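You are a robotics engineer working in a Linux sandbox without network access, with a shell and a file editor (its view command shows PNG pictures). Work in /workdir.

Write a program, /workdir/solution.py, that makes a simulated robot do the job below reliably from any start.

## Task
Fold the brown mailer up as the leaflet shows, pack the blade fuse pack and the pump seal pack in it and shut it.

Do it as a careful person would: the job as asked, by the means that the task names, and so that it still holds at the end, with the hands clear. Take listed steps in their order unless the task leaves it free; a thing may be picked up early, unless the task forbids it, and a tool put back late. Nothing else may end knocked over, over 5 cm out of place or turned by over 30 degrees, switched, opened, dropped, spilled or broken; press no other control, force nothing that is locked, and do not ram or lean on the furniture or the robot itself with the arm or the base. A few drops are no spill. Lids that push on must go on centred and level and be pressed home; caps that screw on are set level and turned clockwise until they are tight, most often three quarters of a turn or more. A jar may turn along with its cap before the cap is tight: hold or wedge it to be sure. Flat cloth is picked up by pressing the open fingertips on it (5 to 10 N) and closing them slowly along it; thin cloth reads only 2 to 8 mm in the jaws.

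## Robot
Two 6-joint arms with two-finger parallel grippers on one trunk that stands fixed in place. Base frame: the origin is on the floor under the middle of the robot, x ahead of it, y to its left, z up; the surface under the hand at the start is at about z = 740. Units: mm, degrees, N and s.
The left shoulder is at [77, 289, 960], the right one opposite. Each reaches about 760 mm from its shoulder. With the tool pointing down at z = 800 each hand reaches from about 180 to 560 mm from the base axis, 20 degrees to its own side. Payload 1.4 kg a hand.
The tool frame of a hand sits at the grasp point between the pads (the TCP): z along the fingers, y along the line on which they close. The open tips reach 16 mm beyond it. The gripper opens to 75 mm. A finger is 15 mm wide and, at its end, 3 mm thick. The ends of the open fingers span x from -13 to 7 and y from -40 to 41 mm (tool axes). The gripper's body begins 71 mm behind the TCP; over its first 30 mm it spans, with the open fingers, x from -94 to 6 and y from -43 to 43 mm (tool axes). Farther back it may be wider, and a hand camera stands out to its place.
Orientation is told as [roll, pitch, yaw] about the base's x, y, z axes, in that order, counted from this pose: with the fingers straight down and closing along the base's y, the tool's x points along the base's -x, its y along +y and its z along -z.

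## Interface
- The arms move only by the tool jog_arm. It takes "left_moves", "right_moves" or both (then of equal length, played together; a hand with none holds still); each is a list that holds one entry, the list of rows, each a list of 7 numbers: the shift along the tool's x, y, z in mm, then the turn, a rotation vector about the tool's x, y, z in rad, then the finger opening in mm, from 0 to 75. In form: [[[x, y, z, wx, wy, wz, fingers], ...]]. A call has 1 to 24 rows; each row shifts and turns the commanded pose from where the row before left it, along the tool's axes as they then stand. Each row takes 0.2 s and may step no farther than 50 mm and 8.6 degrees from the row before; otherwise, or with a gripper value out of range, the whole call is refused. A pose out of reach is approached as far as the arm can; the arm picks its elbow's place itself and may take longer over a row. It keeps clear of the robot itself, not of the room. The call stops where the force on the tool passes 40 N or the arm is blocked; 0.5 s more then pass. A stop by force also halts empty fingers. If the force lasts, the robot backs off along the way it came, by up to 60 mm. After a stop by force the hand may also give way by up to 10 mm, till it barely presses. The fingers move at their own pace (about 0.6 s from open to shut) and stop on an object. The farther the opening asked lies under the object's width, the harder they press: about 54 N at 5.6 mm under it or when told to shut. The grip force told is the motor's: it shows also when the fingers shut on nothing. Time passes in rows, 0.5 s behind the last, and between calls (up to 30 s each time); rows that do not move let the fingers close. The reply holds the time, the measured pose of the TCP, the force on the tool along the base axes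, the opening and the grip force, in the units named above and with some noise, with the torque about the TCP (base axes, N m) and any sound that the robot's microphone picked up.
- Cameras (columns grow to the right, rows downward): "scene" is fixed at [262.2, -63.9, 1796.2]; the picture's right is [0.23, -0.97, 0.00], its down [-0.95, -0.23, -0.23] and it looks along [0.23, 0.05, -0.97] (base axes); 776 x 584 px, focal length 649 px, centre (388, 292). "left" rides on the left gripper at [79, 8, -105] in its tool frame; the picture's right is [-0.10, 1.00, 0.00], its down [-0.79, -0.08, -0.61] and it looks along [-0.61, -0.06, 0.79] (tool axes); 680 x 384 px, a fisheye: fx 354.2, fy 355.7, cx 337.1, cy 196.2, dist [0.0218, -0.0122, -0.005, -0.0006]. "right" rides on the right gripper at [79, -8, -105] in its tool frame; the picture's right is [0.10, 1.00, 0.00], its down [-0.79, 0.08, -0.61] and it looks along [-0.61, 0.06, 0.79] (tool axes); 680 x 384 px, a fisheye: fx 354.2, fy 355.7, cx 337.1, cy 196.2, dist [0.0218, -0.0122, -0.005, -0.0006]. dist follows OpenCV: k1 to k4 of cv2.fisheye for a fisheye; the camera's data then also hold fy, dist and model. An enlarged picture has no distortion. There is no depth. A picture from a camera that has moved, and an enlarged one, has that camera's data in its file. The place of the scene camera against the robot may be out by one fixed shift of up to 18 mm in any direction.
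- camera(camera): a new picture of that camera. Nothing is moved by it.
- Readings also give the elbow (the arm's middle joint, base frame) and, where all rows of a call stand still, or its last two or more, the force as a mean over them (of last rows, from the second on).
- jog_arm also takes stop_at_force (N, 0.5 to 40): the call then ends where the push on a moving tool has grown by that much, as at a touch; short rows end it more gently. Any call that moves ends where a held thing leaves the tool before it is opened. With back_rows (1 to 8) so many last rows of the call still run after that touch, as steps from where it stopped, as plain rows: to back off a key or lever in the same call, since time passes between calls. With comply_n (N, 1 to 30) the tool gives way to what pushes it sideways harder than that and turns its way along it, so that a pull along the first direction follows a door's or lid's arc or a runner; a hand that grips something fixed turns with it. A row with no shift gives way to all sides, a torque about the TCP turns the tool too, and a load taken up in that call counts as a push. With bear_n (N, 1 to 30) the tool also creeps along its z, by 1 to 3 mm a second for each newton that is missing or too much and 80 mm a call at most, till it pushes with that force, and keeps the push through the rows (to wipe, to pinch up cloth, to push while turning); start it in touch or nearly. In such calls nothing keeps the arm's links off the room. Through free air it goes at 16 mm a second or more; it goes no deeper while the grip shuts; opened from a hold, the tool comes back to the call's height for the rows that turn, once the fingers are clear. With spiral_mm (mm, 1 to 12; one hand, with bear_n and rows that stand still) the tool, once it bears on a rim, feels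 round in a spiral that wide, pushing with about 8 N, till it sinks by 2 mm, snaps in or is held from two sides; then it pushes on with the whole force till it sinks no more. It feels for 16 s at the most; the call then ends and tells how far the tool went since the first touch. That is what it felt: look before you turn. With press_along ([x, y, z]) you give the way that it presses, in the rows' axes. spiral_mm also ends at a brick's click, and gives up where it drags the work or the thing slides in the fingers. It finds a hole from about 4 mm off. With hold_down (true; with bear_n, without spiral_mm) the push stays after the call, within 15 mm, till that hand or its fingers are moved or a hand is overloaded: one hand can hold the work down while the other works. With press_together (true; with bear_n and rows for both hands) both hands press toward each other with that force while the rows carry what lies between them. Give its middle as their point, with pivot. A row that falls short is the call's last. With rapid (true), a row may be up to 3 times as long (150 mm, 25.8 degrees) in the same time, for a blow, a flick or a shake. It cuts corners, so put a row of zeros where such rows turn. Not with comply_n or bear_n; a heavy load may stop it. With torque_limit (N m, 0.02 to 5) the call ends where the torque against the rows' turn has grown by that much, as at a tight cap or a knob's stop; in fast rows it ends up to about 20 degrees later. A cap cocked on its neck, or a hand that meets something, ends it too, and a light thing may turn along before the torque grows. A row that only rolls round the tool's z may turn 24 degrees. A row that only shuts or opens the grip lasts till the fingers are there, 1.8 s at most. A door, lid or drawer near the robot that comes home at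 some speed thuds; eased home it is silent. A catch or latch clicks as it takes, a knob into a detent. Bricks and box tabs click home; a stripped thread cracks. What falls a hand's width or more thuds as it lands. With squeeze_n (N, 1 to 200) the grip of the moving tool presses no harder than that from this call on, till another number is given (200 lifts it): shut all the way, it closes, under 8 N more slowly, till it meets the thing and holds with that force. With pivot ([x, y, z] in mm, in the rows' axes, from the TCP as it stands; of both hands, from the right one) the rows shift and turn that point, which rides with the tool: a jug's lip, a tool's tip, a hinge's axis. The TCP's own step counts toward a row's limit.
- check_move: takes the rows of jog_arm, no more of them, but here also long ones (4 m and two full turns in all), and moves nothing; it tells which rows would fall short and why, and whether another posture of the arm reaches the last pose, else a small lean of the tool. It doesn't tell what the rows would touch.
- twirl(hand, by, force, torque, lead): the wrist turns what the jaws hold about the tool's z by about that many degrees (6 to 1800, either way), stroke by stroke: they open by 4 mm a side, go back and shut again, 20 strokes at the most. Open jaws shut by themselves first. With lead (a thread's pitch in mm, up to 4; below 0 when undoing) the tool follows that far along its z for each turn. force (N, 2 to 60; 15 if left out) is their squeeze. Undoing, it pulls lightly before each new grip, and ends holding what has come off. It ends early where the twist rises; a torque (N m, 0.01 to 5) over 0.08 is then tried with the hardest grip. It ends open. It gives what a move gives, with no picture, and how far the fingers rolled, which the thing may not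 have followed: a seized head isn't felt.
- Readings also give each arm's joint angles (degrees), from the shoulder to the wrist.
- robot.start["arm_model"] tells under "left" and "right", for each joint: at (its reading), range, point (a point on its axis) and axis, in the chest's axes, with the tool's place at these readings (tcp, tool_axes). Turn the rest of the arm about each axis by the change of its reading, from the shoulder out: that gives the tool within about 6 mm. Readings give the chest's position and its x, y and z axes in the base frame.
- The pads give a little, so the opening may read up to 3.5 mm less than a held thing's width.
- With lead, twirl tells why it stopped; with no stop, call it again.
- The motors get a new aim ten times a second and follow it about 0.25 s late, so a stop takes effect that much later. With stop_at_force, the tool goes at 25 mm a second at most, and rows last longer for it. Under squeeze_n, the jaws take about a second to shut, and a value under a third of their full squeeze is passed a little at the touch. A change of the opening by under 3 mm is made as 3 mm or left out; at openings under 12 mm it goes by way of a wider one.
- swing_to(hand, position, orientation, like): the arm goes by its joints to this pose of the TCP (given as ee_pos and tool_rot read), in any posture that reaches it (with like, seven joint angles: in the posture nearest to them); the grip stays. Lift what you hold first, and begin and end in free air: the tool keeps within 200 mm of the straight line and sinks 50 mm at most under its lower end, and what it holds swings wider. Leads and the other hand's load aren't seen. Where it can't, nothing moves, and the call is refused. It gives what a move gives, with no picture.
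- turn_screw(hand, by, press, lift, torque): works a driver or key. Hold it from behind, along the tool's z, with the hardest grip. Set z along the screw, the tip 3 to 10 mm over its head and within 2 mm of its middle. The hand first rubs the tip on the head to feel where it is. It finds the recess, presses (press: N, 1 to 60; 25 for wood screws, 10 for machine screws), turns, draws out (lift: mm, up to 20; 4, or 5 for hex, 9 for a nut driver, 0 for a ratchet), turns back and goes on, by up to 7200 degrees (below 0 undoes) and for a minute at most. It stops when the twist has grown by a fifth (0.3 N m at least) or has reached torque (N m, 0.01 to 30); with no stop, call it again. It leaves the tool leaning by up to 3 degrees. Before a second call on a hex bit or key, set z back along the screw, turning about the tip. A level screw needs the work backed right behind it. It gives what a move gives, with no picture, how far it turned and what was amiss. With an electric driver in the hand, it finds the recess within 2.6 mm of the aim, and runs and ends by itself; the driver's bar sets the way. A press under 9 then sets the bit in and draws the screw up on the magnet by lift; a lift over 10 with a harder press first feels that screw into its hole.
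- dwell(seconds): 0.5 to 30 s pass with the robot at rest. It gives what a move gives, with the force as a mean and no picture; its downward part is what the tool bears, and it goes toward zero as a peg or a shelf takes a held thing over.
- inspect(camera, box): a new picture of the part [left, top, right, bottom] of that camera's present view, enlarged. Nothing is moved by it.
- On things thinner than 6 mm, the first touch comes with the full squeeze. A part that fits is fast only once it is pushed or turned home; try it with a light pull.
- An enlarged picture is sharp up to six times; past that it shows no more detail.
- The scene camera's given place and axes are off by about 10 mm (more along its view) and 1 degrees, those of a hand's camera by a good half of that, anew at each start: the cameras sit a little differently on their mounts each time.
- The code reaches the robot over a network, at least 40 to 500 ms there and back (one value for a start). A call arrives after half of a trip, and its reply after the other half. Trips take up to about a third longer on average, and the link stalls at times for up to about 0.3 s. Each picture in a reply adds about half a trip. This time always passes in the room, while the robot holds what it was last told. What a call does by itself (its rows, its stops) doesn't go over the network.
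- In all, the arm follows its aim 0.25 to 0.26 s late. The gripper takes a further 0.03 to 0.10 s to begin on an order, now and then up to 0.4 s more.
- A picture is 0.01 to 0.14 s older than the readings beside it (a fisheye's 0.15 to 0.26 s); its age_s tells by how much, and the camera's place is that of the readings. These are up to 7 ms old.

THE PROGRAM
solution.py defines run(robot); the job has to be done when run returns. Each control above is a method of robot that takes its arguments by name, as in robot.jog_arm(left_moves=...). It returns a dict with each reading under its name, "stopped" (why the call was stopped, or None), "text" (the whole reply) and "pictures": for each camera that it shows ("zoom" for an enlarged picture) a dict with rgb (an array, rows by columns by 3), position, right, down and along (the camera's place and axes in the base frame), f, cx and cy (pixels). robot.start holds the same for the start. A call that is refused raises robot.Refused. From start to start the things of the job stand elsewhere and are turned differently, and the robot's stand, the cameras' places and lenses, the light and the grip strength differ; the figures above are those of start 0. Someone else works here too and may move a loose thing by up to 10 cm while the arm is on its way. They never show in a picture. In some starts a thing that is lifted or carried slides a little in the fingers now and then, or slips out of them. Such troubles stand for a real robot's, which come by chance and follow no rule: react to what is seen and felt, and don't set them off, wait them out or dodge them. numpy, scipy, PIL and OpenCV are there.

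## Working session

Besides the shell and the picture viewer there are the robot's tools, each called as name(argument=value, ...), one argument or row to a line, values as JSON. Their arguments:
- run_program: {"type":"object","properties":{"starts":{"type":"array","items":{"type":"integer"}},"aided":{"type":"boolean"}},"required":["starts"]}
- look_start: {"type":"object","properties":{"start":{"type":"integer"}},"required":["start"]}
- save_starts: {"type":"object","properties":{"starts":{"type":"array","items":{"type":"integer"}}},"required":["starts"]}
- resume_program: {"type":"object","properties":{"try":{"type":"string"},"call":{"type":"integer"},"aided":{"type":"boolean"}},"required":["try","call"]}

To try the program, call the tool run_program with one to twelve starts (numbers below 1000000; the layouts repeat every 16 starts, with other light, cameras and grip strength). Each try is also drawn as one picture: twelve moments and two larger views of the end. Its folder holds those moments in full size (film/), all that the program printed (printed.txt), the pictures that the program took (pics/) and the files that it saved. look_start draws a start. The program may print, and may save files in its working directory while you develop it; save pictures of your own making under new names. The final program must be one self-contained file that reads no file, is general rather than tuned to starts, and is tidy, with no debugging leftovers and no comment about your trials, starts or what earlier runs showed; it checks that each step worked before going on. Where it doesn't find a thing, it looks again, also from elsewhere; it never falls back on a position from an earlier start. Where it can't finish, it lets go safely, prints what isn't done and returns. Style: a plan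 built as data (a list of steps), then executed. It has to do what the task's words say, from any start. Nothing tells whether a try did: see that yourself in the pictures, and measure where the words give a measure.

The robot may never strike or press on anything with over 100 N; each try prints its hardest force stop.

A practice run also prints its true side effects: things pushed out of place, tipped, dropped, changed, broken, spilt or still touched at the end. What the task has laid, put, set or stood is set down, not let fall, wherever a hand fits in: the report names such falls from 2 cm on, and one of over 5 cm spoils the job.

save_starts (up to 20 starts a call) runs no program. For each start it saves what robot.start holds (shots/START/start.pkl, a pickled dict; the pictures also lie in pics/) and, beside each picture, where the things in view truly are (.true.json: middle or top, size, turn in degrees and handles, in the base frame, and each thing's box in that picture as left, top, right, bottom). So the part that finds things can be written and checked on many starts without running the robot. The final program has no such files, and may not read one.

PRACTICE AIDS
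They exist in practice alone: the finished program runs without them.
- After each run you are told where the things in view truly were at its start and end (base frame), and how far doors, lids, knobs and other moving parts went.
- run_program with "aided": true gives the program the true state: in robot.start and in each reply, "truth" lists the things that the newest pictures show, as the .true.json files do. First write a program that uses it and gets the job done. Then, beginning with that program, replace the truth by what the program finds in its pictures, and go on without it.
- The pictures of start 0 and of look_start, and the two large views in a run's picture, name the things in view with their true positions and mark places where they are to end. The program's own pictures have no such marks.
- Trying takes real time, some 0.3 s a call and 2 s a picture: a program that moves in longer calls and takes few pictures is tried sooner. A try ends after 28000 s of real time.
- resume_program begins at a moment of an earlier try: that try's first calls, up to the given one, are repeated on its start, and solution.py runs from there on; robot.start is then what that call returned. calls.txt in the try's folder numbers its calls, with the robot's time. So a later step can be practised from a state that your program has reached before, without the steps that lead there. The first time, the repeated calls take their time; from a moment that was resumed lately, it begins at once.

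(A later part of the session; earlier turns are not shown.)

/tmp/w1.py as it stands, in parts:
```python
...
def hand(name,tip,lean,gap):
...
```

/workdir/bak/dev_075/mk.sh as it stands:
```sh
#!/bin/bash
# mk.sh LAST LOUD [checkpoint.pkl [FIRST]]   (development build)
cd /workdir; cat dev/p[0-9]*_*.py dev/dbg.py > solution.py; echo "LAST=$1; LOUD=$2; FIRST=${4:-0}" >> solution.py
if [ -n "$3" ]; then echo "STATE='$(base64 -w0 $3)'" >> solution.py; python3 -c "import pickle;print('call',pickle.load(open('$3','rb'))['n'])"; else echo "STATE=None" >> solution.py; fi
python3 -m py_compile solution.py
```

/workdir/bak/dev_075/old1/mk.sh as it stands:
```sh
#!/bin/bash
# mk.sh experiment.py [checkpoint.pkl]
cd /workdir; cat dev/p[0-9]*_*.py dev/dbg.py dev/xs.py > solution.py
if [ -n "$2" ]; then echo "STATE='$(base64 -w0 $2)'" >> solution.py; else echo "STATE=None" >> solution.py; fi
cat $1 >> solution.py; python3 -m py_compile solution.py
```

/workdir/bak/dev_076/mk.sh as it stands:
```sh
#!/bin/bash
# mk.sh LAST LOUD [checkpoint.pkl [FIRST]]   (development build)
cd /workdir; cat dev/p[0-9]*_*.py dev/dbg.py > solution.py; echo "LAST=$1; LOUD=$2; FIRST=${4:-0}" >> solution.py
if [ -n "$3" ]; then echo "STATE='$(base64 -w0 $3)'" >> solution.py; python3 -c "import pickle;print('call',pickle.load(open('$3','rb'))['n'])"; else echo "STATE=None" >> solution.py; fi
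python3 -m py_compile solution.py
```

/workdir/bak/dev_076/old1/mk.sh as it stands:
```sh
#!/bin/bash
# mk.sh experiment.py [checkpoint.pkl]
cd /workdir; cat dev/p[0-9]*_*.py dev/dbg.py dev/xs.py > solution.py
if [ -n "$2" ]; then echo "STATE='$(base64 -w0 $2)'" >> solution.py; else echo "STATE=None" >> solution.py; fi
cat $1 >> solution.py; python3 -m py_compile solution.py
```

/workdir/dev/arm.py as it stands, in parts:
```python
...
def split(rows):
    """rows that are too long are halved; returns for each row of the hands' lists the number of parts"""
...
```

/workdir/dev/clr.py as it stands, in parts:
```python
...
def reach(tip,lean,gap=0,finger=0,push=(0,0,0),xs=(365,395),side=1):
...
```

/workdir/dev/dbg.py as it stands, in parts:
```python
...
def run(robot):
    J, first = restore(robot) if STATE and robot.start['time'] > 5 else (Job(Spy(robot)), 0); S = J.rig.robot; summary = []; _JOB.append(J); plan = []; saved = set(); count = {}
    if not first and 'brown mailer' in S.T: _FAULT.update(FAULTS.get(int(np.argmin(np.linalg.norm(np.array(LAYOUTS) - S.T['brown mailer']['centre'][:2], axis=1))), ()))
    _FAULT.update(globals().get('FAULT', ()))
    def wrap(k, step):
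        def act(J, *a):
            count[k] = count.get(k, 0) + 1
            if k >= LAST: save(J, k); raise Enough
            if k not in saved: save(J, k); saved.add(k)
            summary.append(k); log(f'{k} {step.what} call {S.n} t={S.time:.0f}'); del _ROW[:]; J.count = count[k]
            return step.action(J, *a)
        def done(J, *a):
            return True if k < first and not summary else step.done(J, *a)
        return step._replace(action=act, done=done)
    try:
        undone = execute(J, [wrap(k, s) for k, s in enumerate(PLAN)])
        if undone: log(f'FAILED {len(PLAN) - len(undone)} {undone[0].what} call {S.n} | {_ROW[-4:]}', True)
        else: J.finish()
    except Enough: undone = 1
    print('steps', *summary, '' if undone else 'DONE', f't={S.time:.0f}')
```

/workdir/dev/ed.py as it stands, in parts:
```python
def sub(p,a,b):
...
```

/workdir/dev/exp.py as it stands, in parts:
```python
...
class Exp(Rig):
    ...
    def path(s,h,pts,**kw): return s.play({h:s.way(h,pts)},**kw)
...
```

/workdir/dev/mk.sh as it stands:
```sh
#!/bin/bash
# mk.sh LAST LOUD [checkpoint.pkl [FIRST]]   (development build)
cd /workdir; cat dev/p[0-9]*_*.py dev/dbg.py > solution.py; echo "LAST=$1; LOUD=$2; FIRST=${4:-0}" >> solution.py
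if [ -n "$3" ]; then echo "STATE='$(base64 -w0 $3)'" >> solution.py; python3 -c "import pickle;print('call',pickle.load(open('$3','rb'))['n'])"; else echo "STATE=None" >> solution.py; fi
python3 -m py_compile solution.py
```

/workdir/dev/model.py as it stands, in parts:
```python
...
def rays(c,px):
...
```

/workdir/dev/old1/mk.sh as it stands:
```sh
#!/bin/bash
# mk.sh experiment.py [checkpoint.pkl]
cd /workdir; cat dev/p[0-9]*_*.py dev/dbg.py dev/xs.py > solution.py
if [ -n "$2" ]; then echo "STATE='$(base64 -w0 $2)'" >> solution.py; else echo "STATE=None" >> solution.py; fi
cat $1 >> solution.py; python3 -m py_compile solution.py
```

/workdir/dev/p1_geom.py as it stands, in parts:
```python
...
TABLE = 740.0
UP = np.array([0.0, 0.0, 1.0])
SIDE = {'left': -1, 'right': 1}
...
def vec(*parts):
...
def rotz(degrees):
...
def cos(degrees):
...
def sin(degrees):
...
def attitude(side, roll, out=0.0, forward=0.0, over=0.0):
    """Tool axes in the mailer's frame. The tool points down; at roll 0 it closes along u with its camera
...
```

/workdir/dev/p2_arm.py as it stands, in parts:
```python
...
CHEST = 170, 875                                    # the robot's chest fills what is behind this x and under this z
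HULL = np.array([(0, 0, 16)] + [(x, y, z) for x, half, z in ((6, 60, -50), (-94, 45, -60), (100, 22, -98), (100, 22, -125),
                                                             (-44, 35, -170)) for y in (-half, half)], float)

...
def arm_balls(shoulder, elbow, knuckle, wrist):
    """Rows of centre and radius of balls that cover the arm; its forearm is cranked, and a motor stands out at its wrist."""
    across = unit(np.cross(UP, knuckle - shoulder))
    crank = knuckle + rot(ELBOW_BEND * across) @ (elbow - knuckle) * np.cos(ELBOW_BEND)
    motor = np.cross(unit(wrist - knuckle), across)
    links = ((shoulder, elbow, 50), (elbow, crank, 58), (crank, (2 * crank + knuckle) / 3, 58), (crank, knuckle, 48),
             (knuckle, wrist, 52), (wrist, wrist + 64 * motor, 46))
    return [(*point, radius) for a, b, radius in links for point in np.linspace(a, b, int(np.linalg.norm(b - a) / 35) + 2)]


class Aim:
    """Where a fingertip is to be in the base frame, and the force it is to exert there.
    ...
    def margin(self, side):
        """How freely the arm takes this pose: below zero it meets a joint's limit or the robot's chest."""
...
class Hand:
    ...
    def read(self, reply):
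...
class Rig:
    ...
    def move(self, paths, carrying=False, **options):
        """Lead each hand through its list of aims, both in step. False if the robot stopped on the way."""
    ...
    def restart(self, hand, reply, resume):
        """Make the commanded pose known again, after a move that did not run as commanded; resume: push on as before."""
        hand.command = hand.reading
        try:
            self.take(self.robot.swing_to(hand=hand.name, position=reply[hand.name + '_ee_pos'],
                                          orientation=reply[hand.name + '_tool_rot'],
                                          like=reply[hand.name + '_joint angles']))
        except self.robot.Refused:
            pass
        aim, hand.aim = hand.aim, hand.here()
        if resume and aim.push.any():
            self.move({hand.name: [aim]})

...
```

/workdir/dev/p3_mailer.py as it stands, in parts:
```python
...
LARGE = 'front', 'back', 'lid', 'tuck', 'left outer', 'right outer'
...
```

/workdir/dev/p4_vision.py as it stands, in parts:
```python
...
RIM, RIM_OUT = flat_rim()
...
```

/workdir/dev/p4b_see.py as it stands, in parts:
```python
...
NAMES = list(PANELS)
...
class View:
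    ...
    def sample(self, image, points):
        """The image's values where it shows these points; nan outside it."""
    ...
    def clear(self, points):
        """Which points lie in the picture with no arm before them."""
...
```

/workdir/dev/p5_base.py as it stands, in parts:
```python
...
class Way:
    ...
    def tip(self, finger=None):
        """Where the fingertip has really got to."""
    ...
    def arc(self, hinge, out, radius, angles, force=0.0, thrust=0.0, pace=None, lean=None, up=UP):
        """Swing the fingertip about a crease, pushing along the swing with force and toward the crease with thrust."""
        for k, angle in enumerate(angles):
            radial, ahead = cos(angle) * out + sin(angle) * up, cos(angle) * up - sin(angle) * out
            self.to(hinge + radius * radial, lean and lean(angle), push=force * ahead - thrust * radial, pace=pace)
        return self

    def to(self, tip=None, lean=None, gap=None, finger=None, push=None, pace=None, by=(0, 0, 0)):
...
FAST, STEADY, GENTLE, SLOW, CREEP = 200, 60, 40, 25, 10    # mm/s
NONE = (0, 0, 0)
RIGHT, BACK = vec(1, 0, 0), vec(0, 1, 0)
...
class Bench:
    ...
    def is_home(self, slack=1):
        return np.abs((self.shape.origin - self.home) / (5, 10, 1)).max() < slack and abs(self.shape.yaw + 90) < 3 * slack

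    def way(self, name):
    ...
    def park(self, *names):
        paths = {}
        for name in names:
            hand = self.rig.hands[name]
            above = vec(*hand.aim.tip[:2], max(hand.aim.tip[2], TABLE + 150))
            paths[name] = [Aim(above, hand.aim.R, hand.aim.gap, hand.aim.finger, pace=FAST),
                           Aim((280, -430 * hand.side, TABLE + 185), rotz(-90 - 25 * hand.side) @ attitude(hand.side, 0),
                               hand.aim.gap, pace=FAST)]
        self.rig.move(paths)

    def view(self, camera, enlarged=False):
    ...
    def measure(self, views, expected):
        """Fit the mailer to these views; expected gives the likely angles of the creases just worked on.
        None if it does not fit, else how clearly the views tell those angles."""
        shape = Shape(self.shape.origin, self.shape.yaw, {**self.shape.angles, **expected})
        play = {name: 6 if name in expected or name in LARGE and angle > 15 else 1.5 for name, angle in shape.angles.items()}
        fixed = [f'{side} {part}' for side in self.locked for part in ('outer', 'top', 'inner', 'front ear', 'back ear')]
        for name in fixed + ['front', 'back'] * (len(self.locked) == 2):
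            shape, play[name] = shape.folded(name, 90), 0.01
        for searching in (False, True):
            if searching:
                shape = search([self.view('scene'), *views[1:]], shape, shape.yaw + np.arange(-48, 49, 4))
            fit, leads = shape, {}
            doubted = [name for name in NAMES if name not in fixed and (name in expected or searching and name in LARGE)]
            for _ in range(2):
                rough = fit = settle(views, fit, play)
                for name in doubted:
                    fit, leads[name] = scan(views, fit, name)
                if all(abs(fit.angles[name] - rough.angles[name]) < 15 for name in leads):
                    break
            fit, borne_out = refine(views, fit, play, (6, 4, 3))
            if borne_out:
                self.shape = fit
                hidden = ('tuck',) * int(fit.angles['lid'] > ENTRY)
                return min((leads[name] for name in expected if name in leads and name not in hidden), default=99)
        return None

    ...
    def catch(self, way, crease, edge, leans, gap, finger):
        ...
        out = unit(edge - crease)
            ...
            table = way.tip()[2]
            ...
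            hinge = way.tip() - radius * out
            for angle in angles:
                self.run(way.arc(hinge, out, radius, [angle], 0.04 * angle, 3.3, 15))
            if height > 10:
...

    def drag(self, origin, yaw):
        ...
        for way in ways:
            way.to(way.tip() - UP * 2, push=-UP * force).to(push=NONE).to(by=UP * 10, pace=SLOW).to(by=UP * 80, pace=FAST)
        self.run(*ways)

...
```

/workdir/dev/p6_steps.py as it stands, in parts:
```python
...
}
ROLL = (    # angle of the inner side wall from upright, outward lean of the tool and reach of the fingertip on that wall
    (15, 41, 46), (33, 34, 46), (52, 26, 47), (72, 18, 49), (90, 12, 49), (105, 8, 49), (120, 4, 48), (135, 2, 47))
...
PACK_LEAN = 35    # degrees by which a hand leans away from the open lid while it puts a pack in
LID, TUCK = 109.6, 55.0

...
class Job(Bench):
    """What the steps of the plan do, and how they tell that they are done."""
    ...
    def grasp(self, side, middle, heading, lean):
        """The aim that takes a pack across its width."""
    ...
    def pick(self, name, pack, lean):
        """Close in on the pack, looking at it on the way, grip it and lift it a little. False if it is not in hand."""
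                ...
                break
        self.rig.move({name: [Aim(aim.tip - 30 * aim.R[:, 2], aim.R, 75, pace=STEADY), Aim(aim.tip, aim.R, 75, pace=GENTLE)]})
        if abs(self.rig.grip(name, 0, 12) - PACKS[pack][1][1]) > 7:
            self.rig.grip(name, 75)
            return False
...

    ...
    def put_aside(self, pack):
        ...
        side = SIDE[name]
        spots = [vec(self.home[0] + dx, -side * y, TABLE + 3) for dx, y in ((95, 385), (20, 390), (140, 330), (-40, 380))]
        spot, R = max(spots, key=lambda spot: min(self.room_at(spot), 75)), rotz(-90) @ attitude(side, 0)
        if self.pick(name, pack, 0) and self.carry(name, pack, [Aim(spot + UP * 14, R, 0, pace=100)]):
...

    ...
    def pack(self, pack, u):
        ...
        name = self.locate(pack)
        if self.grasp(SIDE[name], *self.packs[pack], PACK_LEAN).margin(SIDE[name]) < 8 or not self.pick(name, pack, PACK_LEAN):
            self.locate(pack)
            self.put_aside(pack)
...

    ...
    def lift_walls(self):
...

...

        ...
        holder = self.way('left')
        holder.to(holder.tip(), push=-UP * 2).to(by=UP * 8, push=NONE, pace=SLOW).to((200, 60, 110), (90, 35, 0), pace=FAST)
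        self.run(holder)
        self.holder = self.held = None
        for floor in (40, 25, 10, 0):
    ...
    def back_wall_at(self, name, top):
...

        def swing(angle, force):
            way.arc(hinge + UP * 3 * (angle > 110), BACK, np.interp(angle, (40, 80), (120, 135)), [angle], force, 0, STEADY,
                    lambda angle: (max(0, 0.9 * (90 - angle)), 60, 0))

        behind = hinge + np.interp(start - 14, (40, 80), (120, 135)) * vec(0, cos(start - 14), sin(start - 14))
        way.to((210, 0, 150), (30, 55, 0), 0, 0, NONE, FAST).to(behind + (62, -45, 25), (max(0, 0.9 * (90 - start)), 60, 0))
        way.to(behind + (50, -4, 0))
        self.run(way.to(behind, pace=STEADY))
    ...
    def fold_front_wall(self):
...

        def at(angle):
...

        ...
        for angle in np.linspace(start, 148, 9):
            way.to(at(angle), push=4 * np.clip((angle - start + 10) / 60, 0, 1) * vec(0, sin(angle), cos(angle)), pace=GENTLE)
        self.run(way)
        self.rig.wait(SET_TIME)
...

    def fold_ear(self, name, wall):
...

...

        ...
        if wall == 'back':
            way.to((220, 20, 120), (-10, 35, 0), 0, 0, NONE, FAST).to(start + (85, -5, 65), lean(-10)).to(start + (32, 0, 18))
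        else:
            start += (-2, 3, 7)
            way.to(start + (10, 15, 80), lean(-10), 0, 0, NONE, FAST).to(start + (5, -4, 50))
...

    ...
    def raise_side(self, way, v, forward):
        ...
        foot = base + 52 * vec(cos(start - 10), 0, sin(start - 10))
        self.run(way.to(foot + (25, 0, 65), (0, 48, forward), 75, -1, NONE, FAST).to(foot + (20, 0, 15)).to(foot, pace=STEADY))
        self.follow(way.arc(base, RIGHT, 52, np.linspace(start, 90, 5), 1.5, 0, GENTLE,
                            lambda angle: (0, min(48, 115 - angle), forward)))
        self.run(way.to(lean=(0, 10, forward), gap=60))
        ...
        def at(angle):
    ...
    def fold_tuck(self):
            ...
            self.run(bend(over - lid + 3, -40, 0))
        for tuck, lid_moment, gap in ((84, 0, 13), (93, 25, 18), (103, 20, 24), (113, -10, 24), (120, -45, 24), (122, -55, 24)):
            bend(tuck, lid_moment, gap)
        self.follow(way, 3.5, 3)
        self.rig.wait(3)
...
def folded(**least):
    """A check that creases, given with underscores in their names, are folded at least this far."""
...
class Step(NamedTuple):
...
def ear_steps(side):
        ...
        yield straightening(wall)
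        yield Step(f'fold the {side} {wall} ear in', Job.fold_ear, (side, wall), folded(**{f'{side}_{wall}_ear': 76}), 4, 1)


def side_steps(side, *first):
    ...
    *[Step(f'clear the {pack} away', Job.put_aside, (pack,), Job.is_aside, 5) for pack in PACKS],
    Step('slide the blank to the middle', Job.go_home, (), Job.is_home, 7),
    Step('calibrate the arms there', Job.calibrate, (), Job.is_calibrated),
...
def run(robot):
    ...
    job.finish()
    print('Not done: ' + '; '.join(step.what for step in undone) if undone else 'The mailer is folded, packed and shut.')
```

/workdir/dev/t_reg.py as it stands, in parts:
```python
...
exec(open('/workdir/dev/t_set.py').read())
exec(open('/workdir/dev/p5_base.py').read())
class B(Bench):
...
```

```bash
cd /workdir; sed -i "s/Job.go_home, (), Job.is_home, 7)/Job.go_home, (), Job.is_home, 9)/" dev/p6_steps.py; cat dev/p4_vision.py dev/p4b_see.py
```

```text
# ---------------------------------------------------------------- seeing the flat blank

def flat_rim():
    """Points on the outline of the flat blank, and the outward direction at each."""
    outlines = [np.float32(panel[3]) for panel in PANELS.values()]
    points, normals = [], []
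    for outline in outlines:
        for a, b in zip(outline, np.roll(outline, -1, 0)):
            length = np.linalg.norm(b - a)
            out, count = vec(b[1] - a[1], a[0] - b[0]) / length, int(np.ceil(length / 5))
            for t in (np.arange(count) + 0.5) / count if length > 4 else ():
                p = a + (b - a) * t
                if all(cv2.pointPolygonTest(other, tuple(map(float, p + out * d)), False) < 0
                       for other in outlines for d in (2, 5, 9)):
                    points.append([*p, CARD])
                    normals.append([*out, 0])
    return np.array(points), np.array(normals)


RIM, RIM_OUT = flat_rim()


def fit_flat(view, origin, M):
    """The camera's place and axes in the frame of the flat blank, fitted to its outline; None if that does not fit."""
    picture, place, axes, clear = view.picture, M.T @ (view.place - origin), M.T @ view.axes, view.clear(origin + RIM @ M.T)
    image = cv2.GaussianBlur(picture['rgb'].astype('f'), (0, 0), 0.7)
    brown, light = image[..., 0] - image[..., 2], image.mean(2)
    for reach in (45, 30, 18, 10, 6, 4, 3):
        seen = project(picture, (RIM - place) @ axes)
        along = project(picture, (RIM + np.cross(UP, RIM_OUT) - place) @ axes) - seen
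        out = np.c_[-along[:, 1], along[:, 0]] / np.linalg.norm(along, axis=1, keepdims=True)
        steps = np.arange(-reach - 5, reach + 5.1, 0.5)
        x, y = np.moveaxis((seen[:, None] + steps[:, None] * out[:, None]).astype('f'), -1, 0)
        colour, lit = cv2.remap(brown, x, y, 1, borderValue=np.nan), cv2.remap(light, x, y, 1) > 70
        drop = np.nan_to_num((colour[:, 8:-12] - colour[:, 12:-8]) * lit[:, 20:] * lit[:, :-20])
        steps = steps[10:-10]
        best = np.argmax(drop * (1 - 0.3 * np.abs(steps) / reach), 1)
        found = np.flatnonzero(clear & (drop[np.arange(len(best)), best] > 10) & (best > 0) & (best < len(steps) - 1))
        if len(found) < 30:
            return None
        a, b, c = (drop[found, best[found] + k] for k in (-1, 0, 1))
        shift = steps[best[found]] + 0.25 * np.clip((a - c) / (a - 2 * b + c - 1e-6), -1, 1)
        edge = seen[found] + out[found] * shift[:, None]

        def misfit(z):
            moved = project(picture, (RIM[found] - place - z[:3]) @ rot(z[3:] / 150) @ axes)
            return np.r_[((moved - edge) * out[found]).sum(1), z * 0.01 * reach]

        fit = least_squares(misfit, np.zeros(6), loss='cauchy', f_scale=reach / 5)
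        place, axes = place + fit.x[:3], rot(fit.x[3:] / 150) @ axes
    errors = np.abs(fit.fun[:-6])
    return (place, axes) if np.median(errors) < 0.45 and (errors < 1).sum() > 70 else None


def finger_tips(images, count):
    """Pixels of the fingertips: the tops of what is dark in all of these pictures."""
    left, top, zoom = 170, 90, 4
    light = np.max([image.mean(2) for image in images], 0)[top:230, left:520].astype('f')
    light = cv2.resize(cv2.GaussianBlur(light, (0, 0), 0.6), None, fx=zoom, fy=zoom, interpolation=cv2.INTER_CUBIC)
    level = cv2.threshold(np.clip(light, 0, 255).astype(np.uint8), 0, 255, cv2.THRESH_OTSU)[0]
    _, labels, stats, _ = cv2.connectedComponentsWithStats((light < level).astype(np.uint8))
    tips = []
    for label in 1 + np.argsort(-stats[1:, 4])[:count]:
        y, x = np.nonzero(labels == label)
        end = (y >= y.min() + zoom) & (y <= y.min() + 3 * zoom)
        tips.append([(x[end].mean() + 0.5) / zoom - 0.5 + left, (y.min() + 0.5) / zoom - 0.5 + top])
    return np.array(sorted(tips))


def calibrate(hands, views, tips, origin, yaw):
    """Fit each arm's joint errors and camera mount, and the blank's pose, to views of the blank.
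    views: for each hand a list of (joint angles, heading, camera place and axes in the blank's frame)."""
    corners = np.array([[6.5, -39, 16], [6.5, 39, 16], [6.5, 0, 16]])
    spread = np.r_[1, 1.5, 1.5, 2.5, 2, 3, [8] * 3, [0.5] * 3, 0.08, 0.12, 0.3, 0.5, 0.08]
    usual = np.array([np.r_[np.zeros(6), hand.mount[0], np.zeros(3), SAG[1:5], SLACK[0]] for hand in hands])
    tip = vec(1, 0, 16)

    def adopt(z):
        for hand, x in zip(hands, z[3:].reshape(len(hands), -1)):
            hand.offset, hand.lens = x[:6], (x[6:9], rot(np.radians(x[9:12])) @ hand.mount[1])
            hand.sag, hand.slack = np.r_[0, x[12:16], 0], np.r_[x[16], SLACK[1:]]

    def misfit(z):
        adopt(z)
        M, errors = rotz(z[2]), []
        for hand in hands:
            for q, heading, place, axes in views[hand.name]:
                p, R = forward_kinematics(hand.side, q + hand.flex(q, heading))[:2]
                seen = M @ axes @ hand.lens[1].T
                errors += [p + R @ tip - vec(*z[:2], TABLE) - M @ place - seen @ (tip - hand.lens[0]),
                           3 * np.degrees(rotvec(R @ seen.T))]
        for hand in hands:
            picture, pixels = tips[hand.name]
            errors.append(2 * (project(picture, (corners - hand.lens[0]) @ hand.lens[1]) - pixels).ravel())
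        return np.concatenate(errors + [(0.5 * (z[3:].reshape(usual.shape) - usual) / spread).ravel()])

    fit = least_squares(misfit, np.r_[origin[:2], yaw, usual.ravel()], loss='soft_l1', f_scale=1.5)
    adopt(fit.x)
    for hand in hands:
        hand.aim = hand.here()
    error = np.sqrt(np.mean(fit.fun[:6 * sum(map(len, views.values()))] ** 2))
    return vec(*fit.x[:2], TABLE), fit.x[2], error


# ---------------------------------------------------------------- seeing the mailer at any stage

NAMES = list(PANELS)
MOVES_WITH = np.eye(len(NAMES), dtype=bool)    # [a, b]: panel b swings on the crease of panel a
for _name in NAMES[1:]:
    MOVES_WITH[:, NAMES.index(_name)] |= MOVES_WITH[:, NAMES.index(PANELS[_name][0])]
CHART = np.full((600, 600), -1, np.int32)      # the panel at each millimetre of the flat blank
for _name in NAMES:
    cv2.fillPoly(CHART, [np.int32(np.round(PANELS[_name][3])) + 300], NAMES.index(_name))


def edge_marks():
    """Marks along the edges of all panels: for each its panel, its point and the direction of the edge."""
    marks = []
    for index, name in enumerate(NAMES):
        outline = np.array(PANELS[name][3], float)
        for a, b in zip(outline, np.roll(outline, -1, 0)):
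            count = round(np.linalg.norm(b - a) / 5.5)
            marks += [(index, *(a + (b - a) * (k + 0.5) / count), CARD / 2, *unit(b - a), 0) for k in range(count)]
    marks = np.array(marks)
    return marks[:, 0].astype(int), marks[:, 1:4], marks[:, 4:]


MARK_PANEL, MARK_POINT, MARK_ALONG = edge_marks()


class Shape:
    """The mailer in the base frame: where it stands and how far each crease is folded."""

    def __init__(self, origin, yaw, angles):
        self.origin, self.yaw, self.angles = origin, yaw, angles
        M, frames = rotz(yaw), panel_frames(angles)
        self.R = np.array([M @ frames[name][0] for name in NAMES])
        self.t = np.array([origin + M @ frames[name][1] for name in NAMES])
        self.points = np.einsum('nij,nj->ni', self.R[MARK_PANEL], MARK_POINT) + self.t[MARK_PANEL]

    def folded(self, name, angle):
        return Shape(self.origin, self.yaw, {**self.angles, name: angle})

    def cast(self, eye, points):
        """The first panel on the line of sight to each point (-1: none), and how far beyond the point it lies."""
        start = np.einsum('pji,pj->pi', self.R, eye - self.t)[:, None]
        rays = (points - eye) @ self.R
        reach = (CARD / 2 - start[..., 2]) / (rays[..., 2] + 1e-9)
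        u, v = np.moveaxis(np.clip(start[..., :2] + reach[..., None] * rays[..., :2] + 300.5, 0, 599).astype(int), -1, 0)
        reach[(CHART[v, u] != np.arange(len(NAMES))[:, None]) | (reach < 0)] = np.inf
        first = reach.min(0)
        return np.where(first < np.inf, reach.argmin(0), -1), (first - 1) * np.linalg.norm(points - eye, axis=1)

    def motions(self, panels, points):
        """How these points move for each mm along x and y, each degree of yaw and each degree of every crease."""
        columns = [np.broadcast_to(axis, points.shape) for axis in np.eye(3)[:2]]
        columns.append(np.radians(np.cross(UP, points - self.origin)))
        for k, name in enumerate(NAMES[1:], 1):
            crease, axis = self.R[k] @ vec(*PANELS[name][1], CARD / 2) + self.t[k], self.R[k] @ vec(*PANELS[name][2], 0)
            columns.append(np.radians(np.cross(axis, points - crease)) * MOVES_WITH[k, panels, None])
        return np.stack(columns, -1)


class View:
    """A picture, the true pose of its camera, and the balls that stand for the arms in it."""

    def __init__(self, picture, place, axes, balls):
        self.picture, self.place, self.axes, self.balls = picture, place, axes, balls
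        rgb = cv2.GaussianBlur(picture['rgb'].astype('f'), (0, 0), 0.8) + 3
        pale = rgb[(rgb.min(2) > 0.75 * rgb.max(2)) & (rgb.max(2) > 80) & (rgb.max(2) < 250)]
        if len(pale) > 2000:
            rgb /= np.median(pale / pale.mean(1, keepdims=True), 0)
        self.hsv = cv2.cvtColor(rgb, cv2.COLOR_RGB2HSV)
        hue, saturation = self.hsv[..., 0], self.hsv[..., 1]
        self.card = np.clip((saturation - 0.16) / 0.2, 0, 1) * np.clip(np.minimum(hue - 12, 46 - hue) / 5, 0, 1)
        self.light = np.log(rgb.mean(2))

    def sample(self, image, points):
        """The image's values where it shows these points; nan outside it."""
        pixels = project(self.picture, (points - self.place) @ self.axes).astype('f')
        rows = pixels.reshape(len(pixels), -1, 2)
        values = cv2.remap(image, rows[..., 0], rows[..., 1], cv2.INTER_LINEAR, borderValue=(np.nan,) * 3)
        return values.reshape(pixels.shape[:-1] + image.shape[2:])

    def clear(self, points):
        """Which points lie in the picture with no arm before them."""
        rays, centres = points - self.place, self.balls[:, :3] - self.place
        length = np.linalg.norm(rays, axis=-1, keepdims=True)
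        along = rays / length @ centres.T
        hidden = ((centres ** 2).sum(1) - along ** 2 < self.balls[:, 3] ** 2) & (along > 0) & (along < length + 15)
        return ~hidden.any(-1) & np.isfinite(self.sample(self.light, points))

    def edges(self, shape, reach):
        """For each mark on an edge that should show: the mark, the direction across the edge, whether it is on the
        outline, and for each step across how well the picture shows an edge there (1: well)."""
        points, along = shape.points, np.einsum('nij,nj->ni', shape.R[MARK_PANEL], MARK_ALONG)
        sight = (points - self.place) / np.linalg.norm(points - self.place, axis=1, keepdims=True)
        across = np.cross(along, sight)
        length = np.linalg.norm(across, axis=1, keepdims=True)
        across /= length + 1e-9
        normals = shape.R[:, :, 2]
        across *= np.sign((normals[MARK_PANEL] * sight).sum(1, keepdims=True))
        panel, beyond = (part.reshape(3, -1) for part in shape.cast(
            self.place, np.concatenate([points - 3 * across, points, points + 4 * across])))
        outline = panel[2] < 0
        step = np.abs((normals[panel[0]] * normals[panel[2]]).sum(1)) < 0.85
        with np.errstate(invalid='ignore'):
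            step |= beyond[2] - beyond[0] > 25
        marks = np.flatnonzero((panel[0] == MARK_PANEL) & (beyond[1] > -5) & (outline | step) & (length[:, 0] > 0.35))
        marks = marks[self.clear(points[marks])] if len(marks) else marks
        points, along, across, outline = (part[marks] for part in (points, along, across, outline))
        steps = np.arange(-reach - 1.5, reach + 1.6, 0.5)
        if not len(marks):
            return marks, across, outline, np.zeros((0, len(steps) - 6))
        thick = np.abs((normals[MARK_PANEL[marks]] * across).sum(1)) * CARD / 2 * outline
        comb = (points[:, None, None] + across[:, None, None] * (thick[:, None] + steps)[:, :, None, None]
                + along[:, None, None] * vec(-2, 0, 2)[:, None])
        card, light = (self.sample(image, comb).mean(2) for image in (self.card, self.light))
        drop = (card[:, :-6] + card[:, 1:-5] + card[:, 2:-4] - card[:, 4:-2] - card[:, 5:-1] - card[:, 6:]) / 2
        change = np.abs(light[:, 1:-5] + light[:, 2:-4] - light[:, 4:-2] - light[:, 5:-1]) / 0.4
        return marks, across, outline, np.nan_to_num(np.where(outline[:, None], drop, change))

    def agreement(self, shapes):
        """How much of the picture each of these shapes explains, by its edges and by the card that it covers."""
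        sight = shapes[0].origin + UP * 50 - self.place
        first, steps = unit(np.cross(sight, (1, 0, 0))), np.arange(-294, 295, 7) / np.linalg.norm(sight)
        turns = steps[:, None, None] * first + steps[:, None] * np.cross(unit(sight), first)
        ends = self.place + Rotation.from_rotvec(turns.reshape(-1, 3)).apply(sight)
        gain = np.nan_to_num(2 * self.sample(self.card, ends) - 1)
        ends, gain = ends[gain != 0], gain[gain != 0]
        beyond = np.array([shape.cast(self.place, ends)[1] for shape in shapes])
        depth = beyond.min(0)
        telling = (depth < np.inf) & (beyond.max(0) == np.inf)
        rays = ends[telling] - self.place
        if telling.any():
            telling[telling] = self.clear(ends[telling] + rays * depth[telling, None] / np.linalg.norm(sight))
        edges = [(np.minimum(self.edges(shape, 3)[3].max(1), 1) - 0.55).sum() for shape in shapes]
        return 0.35 * (np.isfinite(beyond[:, telling]) @ gain[telling]) + edges

    def support(self, shape):
        """How many marks on the shape's outline the picture bears out, and how many it should."""
        marks, _, outline, strength = self.edges(shape, 3)
        sight = shape.points[marks] - self.place
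        outline &= np.abs((shape.R[MARK_PANEL[marks], :, 2] * sight).sum(1)) > 0.18 * np.linalg.norm(sight, axis=1)
        return (strength[outline].max(1) > 0.5).sum(), outline.sum()


def scan(views, shape, name):
    """The shape with this crease at the angle that suits the views best, and its lead over quite different angles."""
    angles = np.arange(-5, {'lid': 91, 'tuck': 131}.get(name, 111), 5)
    shapes = [shape.folded(name, angle) for angle in angles]
    if 'inner' in name:
        shapes = [trial.folded(PANELS[name][0], 0.75 * trial.angles[name]) for trial in shapes]
    if name in ('lid', 'tuck'):
        shapes = [trial.folded('tuck', min(104, 180 - trial.angles['lid'])) if trial.angles['lid'] > ENTRY else trial
                  for trial in shapes]
    scores = sum(view.agreement(shapes) for view in views)
    best = np.argmax(scores - 0.06 * np.abs(angles - shape.angles[name]))
    return shapes[best], scores[best] - scores[np.abs(angles - angles[best]) > 17].max()


def refine(views, shape, play, reaches):
    """Fit the shape to the edges in the views; play tells by how many degrees each crease may be off.
    Also whether the views bear the result out."""
    spread = np.r_[15, 15, 6, [play.get(name, 0.01) for name in NAMES[1:]], [0.8] * 3 * len(views)]
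    count, total = len(NAMES) + 2, np.zeros(len(spread))
    places = [view.place for view in views]
    for reach in reaches:
        rows, gaps, trust = [], [], []
        for k, view in enumerate(views):
            marks, across, outline, strength = view.edges(shape, reach)
            steps = np.arange(-reach, reach + 0.1, 0.5)
            best = np.argmax(np.where(outline[:, None], strength, np.sqrt(np.abs(strength))) * (1 - 0.3 * np.abs(steps) / reach), 1)
            row = np.zeros((len(marks), len(spread)))
            row[:, :count] = np.einsum('ni,nik->nk', across, shape.motions(MARK_PANEL[marks], shape.points[marks]))
            row[:, count + 3 * k:count + 3 * k + 3] = -across
            rows.append(row)
            gaps.append(steps[best])
            trust.append((strength[np.arange(len(best)), best] > 0.5) * np.where(outline, 0.3, 0.08))
        rows, gaps, trust = map(np.concatenate, (rows, gaps, trust))
        change = np.zeros(len(spread))
        for scale in np.geomspace(reach / 2, 0.6 + reach / 8, 8):
            weighted = rows.T * trust / (1 + ((gaps - rows @ change) / scale) ** 2) ** 2
            change = np.linalg.solve(weighted @ rows + np.diag(spread ** -2), weighted @ gaps - total / spread ** 2)
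        total += change
        shape = Shape(shape.origin + vec(*change[:2], 0), shape.yaw + change[2],
                      {name: shape.angles.get(name, 0) + more for name, more in zip(NAMES[1:], change[3:])})
        for view, more in zip(views, change[count:].reshape(-1, 3)):
            view.place = view.place + more
    found, due = np.sum([view.support(shape) for view in views], 0)
    for view, place in zip(views, places):
        view.place = place
    return shape, found > max(60, 0.62 * due)


def settle(views, shape, play):
    """Fit the shape roughly, and anew from where that puts it for as long as it moves."""
    for _ in range(4):
        fit = refine(views, shape, play, (14, 8, 4))[0]
        if np.linalg.norm(fit.origin - shape.origin) + 2 * abs(fit.yaw - shape.yaw) < 6:
            break
        shape = Shape(fit.origin, fit.yaw, shape.angles)
    return fit


# ---------------------------------------------------------------- searching the table

def table_grid(x, y, step, height=0.0):
    return np.stack(np.meshgrid(np.arange(*x, step), np.arange(*y, step), [TABLE + height], indexing='ij'), -1)[:, :, 0]


def search(views, shape, yaws):
    """Move the shape to the place, and the one of these yaws, at which it covers most of the card in view."""
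    step, half = 5, 70
    grid = table_grid((-150, 1000), (-750, 750), step)
    scores = np.zeros((len(yaws), grid.shape[0] - 2 * half, grid.shape[1] - 2 * half))
    for view in views:
        card = np.nan_to_num((2 * view.sample(view.card, grid) - 1) * view.clear(grid)).astype('f')
        for score, yaw in zip(scores, yaws):
            trial, stamp = Shape(shape.origin, yaw, shape.angles), np.zeros((2 * half + 1,) * 2, 'f')
            for R, t, panel in zip(trial.R, trial.t, PANELS.values()):
                rays = np.array(panel[3]) @ R[:, :2].T + t - view.place
                shadow = view.place + rays * (TABLE - view.place[2]) / np.minimum(rays[:, 2:], -20) - shape.origin
                cv2.fillPoly(stamp, [np.int32(np.round(shadow[:, 1::-1] / step + half))], 1)
            score += cv2.matchTemplate(card, stamp, cv2.TM_CCORR)
    turn, row, column = np.unravel_index(scores.argmax(), scores.shape)
    return Shape(grid[row + half, column + half], yaws[turn], shape.angles)


def table_front(views):
    """The x of the table's front edge: where the pale top begins."""
    grid, votes = table_grid((90, 420), (-440, 440), 2.0), 0
    for view in views:
        light = np.where(view.clear(grid) & (view.sample(view.hsv, grid)[..., 1] < 0.25), view.sample(view.light, grid), np.nan)
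        rise = light[4:] - light[:-4]
        votes += np.nansum(np.clip(rise, 0, 0.5) * (light[4:] > np.nanmedian(light[-40:]) - 0.3), 1)
    return grid[2 + np.argmax(np.convolve(votes, [1, 2, 3, 2, 1], 'same')), 0, 0]


PACKS = {'blade fuse pack': ((43, 70), (80, 48, 18)), 'pump seal pack': ((205, 255), (70, 52, 19))}    # hues, size


def pack_colour(view, name, least=0.2):
    """Where the picture has the pack's hue and at least this saturation."""
    (low, high), (hue, saturation, value) = PACKS[name][0], np.moveaxis(view.hsv, -1, 0)
    return ((hue > low) & (hue < high) & (saturation > least) & (saturation * value > 6 + 50 * least)).astype('f')


def find_pack(view, name):
    """The middle of the pack's base and the heading of its long side, if the view shows the whole of it."""
    length, width, height = PACKS[name][1]
    grids = [table_grid((130, 700), (-700, 600), 1.5, level) for level in (0, height)]
    for least in (0.2, 0.1, 0.045):    # glare may pale its top
        hulls, colour = [], pack_colour(view, name, least)
        for grid in grids:
            mask = cv2.morphologyEx(np.uint8(view.sample(colour, grid) > 0.5), cv2.MORPH_CLOSE, np.ones((7, 7)))
            contours = cv2.findContours(mask, cv2.RETR_EXTERNAL, cv2.CHAIN_APPROX_SIMPLE)[0]
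            hulls.append([cv2.convexHull(line).astype('f') * 1.5 for line in contours if cv2.contourArea(line) > 700])
        for base, top in itertools.product(*hulls):
            area, common = cv2.intersectConvexConvex(base, top)
            if area > 0.75 * length * width:
                (y, x), sides, turn = cv2.minAreaRect(common)
                if np.abs(np.sort(sides) - (width, length)).max() < 8:
                    return grids[0][0, 0] + (x, y, 0), -turn + 90 * (sides[0] > sides[1])
    return None
```

```bash
cd /workdir; cat > dev/clean.sh <<'E'
#!/bin/bash
# the final build
cd /workdir; cat dev/p[0-9]*_*.py | python3 -c "
import sys,re
print(re.sub(r'\n{4,}', '\n\n\n', sys.stdin.read()).rstrip())" > ${1:-solution.py}; python3 -m py_compile ${1:-solution.py}
E
chmod +x dev/clean.sh; dev/clean.sh /tmp/clean.py; python3 - <<'E'
import ast,re
src=open('/tmp/clean.py').read(); t=ast.parse(src)
for i,l in enumerate(src.split('\n'),1):
    if len(l)>120: print(i,len(l),l.strip()[:70])
names=set()
for n in ast.walk(t):
    if isinstance(n,(ast.FunctionDef,ast.ClassDef)): names.add(n.name)
    if isinstance(n,ast.Name) and isinstance(n.ctx,ast.Store): names.add(n.id)
    if isinstance(n,ast.Attribute) and isinstance(n.ctx,ast.Store): names.add(n.attr)
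print('once:',[n for n in names if len(re.findall(r'\b'+n+r'\b',src))<2])
for f in ast.walk(t):
    if isinstance(f,ast.FunctionDef):
        st={n.id for n in ast.walk(f) if isinstance(n,ast.Name) and isinstance(n.ctx,ast.Store)}|{a.arg for a in f.args.args}
        ld={n.id for n in ast.walk(f) if isinstance(n,ast.Name) and isinstance(n.ctx,ast.Load)}
        if st-ld-{'_','self'}: print(f.name,st-ld-{'_','self'})
E
```

```text
77 123 HULL = np.array([(0, 0, 16)] + [(x, y, z) for x, half, z in ((6, 60, -
139 125 """Rows of centre and radius of balls that cover the arm; its forearm 
145 123 return [(*point, radius) for a, b, radius in links for point in np.lin
339 121 """Make the commanded pose known again, after a move that did not run 
475 124 picture, place, axes, clear = view.picture, M.T @ (view.place - origin
599 121 u, v = np.moveaxis(np.clip(start[..., :2] + reach[..., None] * rays[..
723 132 best = np.argmax(np.where(outline[:, None], strength, np.sqrt(np.abs(s
784 128 light = np.where(view.clear(grid) & (view.sample(view.hsv, grid)[..., 
886 122 return np.abs((self.shape.origin - self.home) / (5, 10, 1)).max() < sl
922 121 Aim((280, -430 * hand.side, TABLE + 185), rotz(-90 - 25 * hand.side) @
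945 125 play = {name: 6 if name in expected or name in LARGE and angle > 15 el
946 121 fixed = [f'{side} {part}' for side in self.locked for part in ('outer'
953 121 doubted = [name for name in NAMES if name not in fixed and (name in ex
1131 122 way.to(way.tip() - UP * 2, push=-UP * force).to(push=NONE).to(by=UP * 
1146 121 ROLL = (    # angle of the inner side wall from upright, outward lean 
1241 126 self.rig.move({name: [Aim(aim.tip - 30 * aim.R[:, 2], aim.R, 75, pace=
1272 122 spots = [vec(self.home[0] + dx, -side * y, TABLE + 3) for dx, y in ((9
1294 127 if self.grasp(SIDE[name], *self.packs[pack], PACK_LEAN).margin(SIDE[na
1341 124 holder.to(holder.tip(), push=-UP * 2).to(by=UP * 8, push=NONE, pace=SL
1361 124 way.arc(hinge + UP * 3 * (angle > 110), BACK, np.interp(angle, (40, 80
1365 124 way.to((210, 0, 150), (30, 55, 0), 0, 0, NONE, FAST).to(behind + (62, 
1393 126 way.to(at(angle), push=4 * np.clip((angle - start + 10) / 60, 0, 1) * 
1412 126 way.to((220, 20, 120), (-10, 35, 0), 0, 0, NONE, FAST).to(start + (85,
1487 127 self.run(way.to(foot + (25, 0, 65), (0, 48, forward), 75, -1, NONE, FA
1629 128 for tuck, lid_moment, gap in ((84, 0, 13), (93, 25, 18), (103, 20, 24)
1731 124 yield Step(f'fold the {side} {wall} ear in', Job.fold_ear, (side, wall
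1790 121 print('Not done: ' + '; '.join(step.what for step in undone) if undone
once: ['TUCK']
search {'score'}
arc {'k'}
```

```bash
cd /workdir; cat > /tmp/e2.py <<'E'
import sys; sys.path.insert(0,'dev')
from ed import sub
A,V,W,B,S='p2_arm.py','p4_vision.py','p4b_see.py','p5_base.py','p6_steps.py'
sub(A,'''HULL = np.array([(0, 0, 16)] + [(x, y, z) for x, half, z in ((6, 60, -50), (-94, 45, -60), (100, 22, -98), (100, 22, -125),
                                                             (-44, 35, -170)) for y in (-half, half)], float)''',
'''HULL = np.array([(0, 0, 16)] + [(x, y, z) for x, half, z in (
    (6, 60, -50), (-94, 45, -60), (100, 22, -98), (100, 22, -125), (-44, 35, -170)) for y in (-half, half)], float)''')
sub(A,'''cover the arm; its forearm is cranked, and a motor stands out at its wrist."""''','''cover the arm, with its cranked forearm and its wrist's motor."""''')
sub(A,'''    return [(*point, radius) for a, b, radius in links for point in np.linspace(a, b, int(np.linalg.norm(b - a) / 35) + 2)]''',
'''    return [(*point, radius) for a, b, radius in links
            for point in np.linspace(a, b, int(np.linalg.norm(b - a) / 35) + 2)]''')
sub(A,'''"""Make the commanded pose known again, after a move that did not run as commanded; resume: push on as before."""''','''"""Make the commanded pose known again after a move that was cut short; resume: push on as before."""''')
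sub(V,'''    picture, place, axes, clear = view.picture, M.T @ (view.place - origin), M.T @ view.axes, view.clear(origin + RIM @ M.T)
''','''    picture, clear = view.picture, view.clear(origin + RIM @ M.T)
    place, axes = M.T @ (view.place - origin), M.T @ view.axes
''')
sub(W,'''        u, v = np.moveaxis(np.clip(start[..., :2] + reach[..., None] * rays[..., :2] + 300.5, 0, 599).astype(int), -1, 0)
''','''        hits = start[..., :2] + reach[..., None] * rays[..., :2]
        u, v = np.moveaxis(np.clip(hits + 300.5, 0, 599).astype(int), -1, 0)
''')
sub(W,'''            best = np.argmax(np.where(outline[:, None], strength, np.sqrt(np.abs(strength))) * (1 - 0.3 * np.abs(steps) / reach), 1)
''','''            appeal = np.where(outline[:, None], strength, np.sqrt(np.abs(strength)))
            best = np.argmax(appeal * (1 - 0.3 * np.abs(steps) / reach), 1)
''')
sub(W,'''        light = np.where(view.clear(grid) & (view.sample(view.hsv, grid)[..., 1] < 0.25), view.sample(view.light, grid), np.nan)
''','''        grey = view.clear(grid) & (view.sample(view.hsv, grid)[..., 1] < 0.25)
        light = np.where(grey, view.sample(view.light, grid), np.nan)
''')
sub(B,'''        return np.abs((self.shape.origin - self.home) / (5, 10, 1)).max() < slack and abs(self.shape.yaw + 90) < 3 * slack
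''','''        off = np.abs((self.shape.origin - self.home) / (5, 10, 1)).max()
        return off < slack and abs(self.shape.yaw + 90) < 3 * slack
''')
sub(B,'''            paths[name] = [Aim(above, hand.aim.R, hand.aim.gap, hand.aim.finger, pace=FAST),
                           Aim((280, -430 * hand.side, TABLE + 185), rotz(-90 - 25 * hand.side) @ attitude(hand.side, 0),
                               hand.aim.gap, pace=FAST)]
''','''            R = rotz(-90 - 25 * hand.side) @ attitude(hand.side, 0)
            paths[name] = [Aim(above, hand.aim.R, hand.aim.gap, hand.aim.finger, pace=FAST),
                           Aim((280, -430 * hand.side, TABLE + 185), R, hand.aim.gap, pace=FAST)]
''')
sub(B,'''        play = {name: 6 if name in expected or name in LARGE and angle > 15 else 1.5 for name, angle in shape.angles.items()}
        fixed = [f'{side} {part}' for side in self.locked for part in ('outer', 'top', 'inner', 'front ear', 'back ear')]
''','''        play = {name: 6 if name in expected or name in LARGE and angle > 15 else 1.5
                for name, angle in shape.angles.items()}
        fixed = [f'{side} {part}' for side in self.locked
                 for part in ('outer', 'top', 'inner', 'front ear', 'back ear')]
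''')
sub(B,'''            doubted = [name for name in NAMES if name not in fixed and (name in expected or searching and name in LARGE)]
''','''            doubted = [name for name in NAMES
                       if name not in fixed and (name in expected or searching and name in LARGE)]
''')
sub(B,'''            way.to(way.tip() - UP * 2, push=-UP * force).to(push=NONE).to(by=UP * 10, pace=SLOW).to(by=UP * 80, pace=FAST)
''','''            way.to(way.tip() - UP * 2, push=-UP * force).to(push=NONE)
            way.to(by=UP * 10, pace=SLOW).to(by=UP * 80, pace=FAST)
''')
sub(B,"        for k, angle in enumerate(angles):\n","        for angle in angles:\n")
sub(S,"ROLL = (    # angle of the inner side wall from upright, outward lean of the tool and reach of the fingertip on that wall","ROLL = (    # the inner side wall's angle from upright, the tool's outward lean and the fingertip's reach on that wall")
sub(S,"LID, TUCK = 109.6, 55.0","LID = 109.6       # mm from the lid's hinge to the tuck flap's crease")
sub(S,'''        self.rig.move({name: [Aim(aim.tip - 30 * aim.R[:, 2], aim.R, 75, pace=STEADY), Aim(aim.tip, aim.R, 75, pace=GENTLE)]})
''','''        self.rig.move({name: [Aim(aim.tip - 30 * aim.R[:, 2], aim.R, 75, pace=STEADY),
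                              Aim(aim.tip, aim.R, 75, pace=GENTLE)]})
''')
sub(S,'''        spots = [vec(self.home[0] + dx, -side * y, TABLE + 3) for dx, y in ((95, 385), (20, 390), (140, 330), (-40, 380))]
''','''        spots = [vec(self.home[0] + dx, -side * y, TABLE + 3)
                 for dx, y in ((95, 385), (20, 390), (140, 330), (-40, 380))]
''')
sub(S,'''        if self.grasp(SIDE[name], *self.packs[pack], PACK_LEAN).margin(SIDE[name]) < 8 or not self.pick(name, pack, PACK_LEAN):
''','''        within_reach = self.grasp(SIDE[name], *self.packs[pack], PACK_LEAN).margin(SIDE[name]) >= 8
        if not (within_reach and self.pick(name, pack, PACK_LEAN)):
''')
sub(S,'''        holder.to(holder.tip(), push=-UP * 2).to(by=UP * 8, push=NONE, pace=SLOW).to((200, 60, 110), (90, 35, 0), pace=FAST)
        self.run(holder)
''','''        holder.to(holder.tip(), push=-UP * 2).to(by=UP * 8, push=NONE, pace=SLOW)
        self.run(holder.to((200, 60, 110), (90, 35, 0), pace=FAST))
''')
sub(S,'''        def swing(angle, force):
            way.arc(hinge + UP * 3 * (angle > 110), BACK, np.interp(angle, (40, 80), (120, 135)), [angle], force, 0, STEADY,
                    lambda angle: (max(0, 0.9 * (90 - angle)), 60, 0))

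        behind = hinge + np.interp(start - 14, (40, 80), (120, 135)) * vec(0, cos(start - 14), sin(start - 14))
        way.to((210, 0, 150), (30, 55, 0), 0, 0, NONE, FAST).to(behind + (62, -45, 25), (max(0, 0.9 * (90 - start)), 60, 0))
''','''        def radius(angle):
            return np.interp(angle, (40, 80), (120, 135))

        def lean(angle):
            return max(0, 0.9 * (90 - angle)), 60, 0

        def swing(angle, force):
            way.arc(hinge + UP * 3 * (angle > 110), BACK, radius(angle), [angle], force, 0, STEADY, lean)

        behind = hinge + radius(start - 14) * vec(0, cos(start - 14), sin(start - 14))
        way.to((210, 0, 150), (30, 55, 0), 0, 0, NONE, FAST).to(behind + (62, -45, 25), lean(start))
''')
sub(S,'''            way.to(at(angle), push=4 * np.clip((angle - start + 10) / 60, 0, 1) * vec(0, sin(angle), cos(angle)), pace=GENTLE)
''','''            force = 4 * np.clip((angle - start + 10) / 60, 0, 1)
            way.to(at(angle), push=force * vec(0, sin(angle), cos(angle)), pace=GENTLE)
''')
sub(S,'''            way.to((220, 20, 120), (-10, 35, 0), 0, 0, NONE, FAST).to(start + (85, -5, 65), lean(-10)).to(start + (32, 0, 18))
''','''            way.to((220, 20, 120), (-10, 35, 0), 0, 0, NONE, FAST).to(start + (85, -5, 65), lean(-10))
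            way.to(start + (32, 0, 18))
''')
sub(S,'''        self.run(way.to(foot + (25, 0, 65), (0, 48, forward), 75, -1, NONE, FAST).to(foot + (20, 0, 15)).to(foot, pace=STEADY))
''','''        way.to(foot + (25, 0, 65), (0, 48, forward), 75, -1, NONE, FAST).to(foot + (20, 0, 15))
        self.run(way.to(foot, pace=STEADY))
''')
sub(S,'''        for tuck, lid_moment, gap in ((84, 0, 13), (93, 25, 18), (103, 20, 24), (113, -10, 24), (120, -45, 24), (122, -55, 24)):
''','''        for tuck, lid_moment, gap in ((84, 0, 13), (93, 25, 18), (103, 20, 24), (113, -10, 24), (120, -45, 24),
                                      (122, -55, 24)):
''')
sub(S,'''        yield Step(f'fold the {side} {wall} ear in', Job.fold_ear, (side, wall), folded(**{f'{side}_{wall}_ear': 76}), 4, 1)
''','''        yield Step(f'fold the {side} {wall} ear in', Job.fold_ear, (side, wall),
                   folded(**{f'{side}_{wall}_ear': 76}), 4, 1)
''')
sub(S,'''    print('Not done: ' + '; '.join(step.what for step in undone) if undone else 'The mailer is folded, packed and shut.')''',
'''    if undone:
        print('Not done: ' + '; '.join(step.what for step in undone) + '.')
    else:
        print('The mailer is folded, packed and shut.')''')
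E
python3 /tmp/e2.py; dev/clean.sh /tmp/clean.py; awk 'length>120' /tmp/clean.py; dev/mk.sh 40 0; python3 dev/fake.py 12 | grep -v 'body vs' | tail; sed -n 1,30p dev/t_reg.py
```

```text
  !! fold_front_wall:1414 right motor vs tuck 8 wp8
  !! fold_tuck:1643 right ik -9  wp2 q=[ 26.3  49.4  30.   96.6  67.3 -61.6]
steps 0 1 3 3 4 6 7 8 10 12 14 16 18 19 20 22 23 24 25 26 27 28 29 30 31 32 33 DONE t=911
"""regression of measure() over saved measures: t_reg.py run..."""
exec(open('/workdir/dev/t_set.py').read())
exec(open('/workdir/dev/p5_base.py').read())
class B(Bench):
    def __init__(s): pass
    def view(s,*a): return s.V[0]
_s=View.support; FD=[]
def support(v,s): r=_s(v,s); FD.append(r); return r
View.support=support
n=bad=0; Q=[]
for run in sys.argv[1:]:
    for f in sorted(glob.glob(f'/workdir/runs/{run}/see_*.pkl')):
        d=pickle.load(open(f,'rb'))
        J=B(); J.V=views_of(d,old='lead' not in d); J.shape=Shape(*d['before']); ex=d['expected']
        if 'lead' not in d:
            for k in list(ex):
                if 'ear' in k: ex[k.split()[1]]=d['before'][2][k.split()[1]]
        J.locked=d.get('locked',{s for s in SIDE if abs(d['after'][2][s+' inner']-90)<.2 and abs(d['after'][2][s+' top']-90)<.2})
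        t=time.time(); lead=J.measure(J.V,ex); m=d['T']['brown mailer']; s=J.shape; n+=1
        err=[(short(k),round(s.angles[k]),round(d['ang'][k])) for k in NAMES[1:] if k in d['ang'] and k in d['seen'] and abs(s.angles[k]-d['ang'][k])>(7 if k in ex else 16)]
        dp=np.r_[s.origin[:2]-d['after'][0][:2],s.yaw-d['after'][1]]; fd=np.sum(FD[-len(J.V):],0); Q.append(fd[0]/fd[1])
        if lead is None or err or np.abs(dp).max()>4 or lead<5 or Q[-1]<.72:
            bad+=1; print(run,f[-8:-4],len(J.V),'L',lead and round(lead,1),fd,round(Q[-1],2),[short(k) for k in ex],err,dp.round(),flush=True)
print(n,bad,np.percentile(Q,[5,25,50])*100)
```

```bash
cd /workdir; cp -r dev bak/dev_084; dev/mk.sh 40 0
```

```text
(no output)
```

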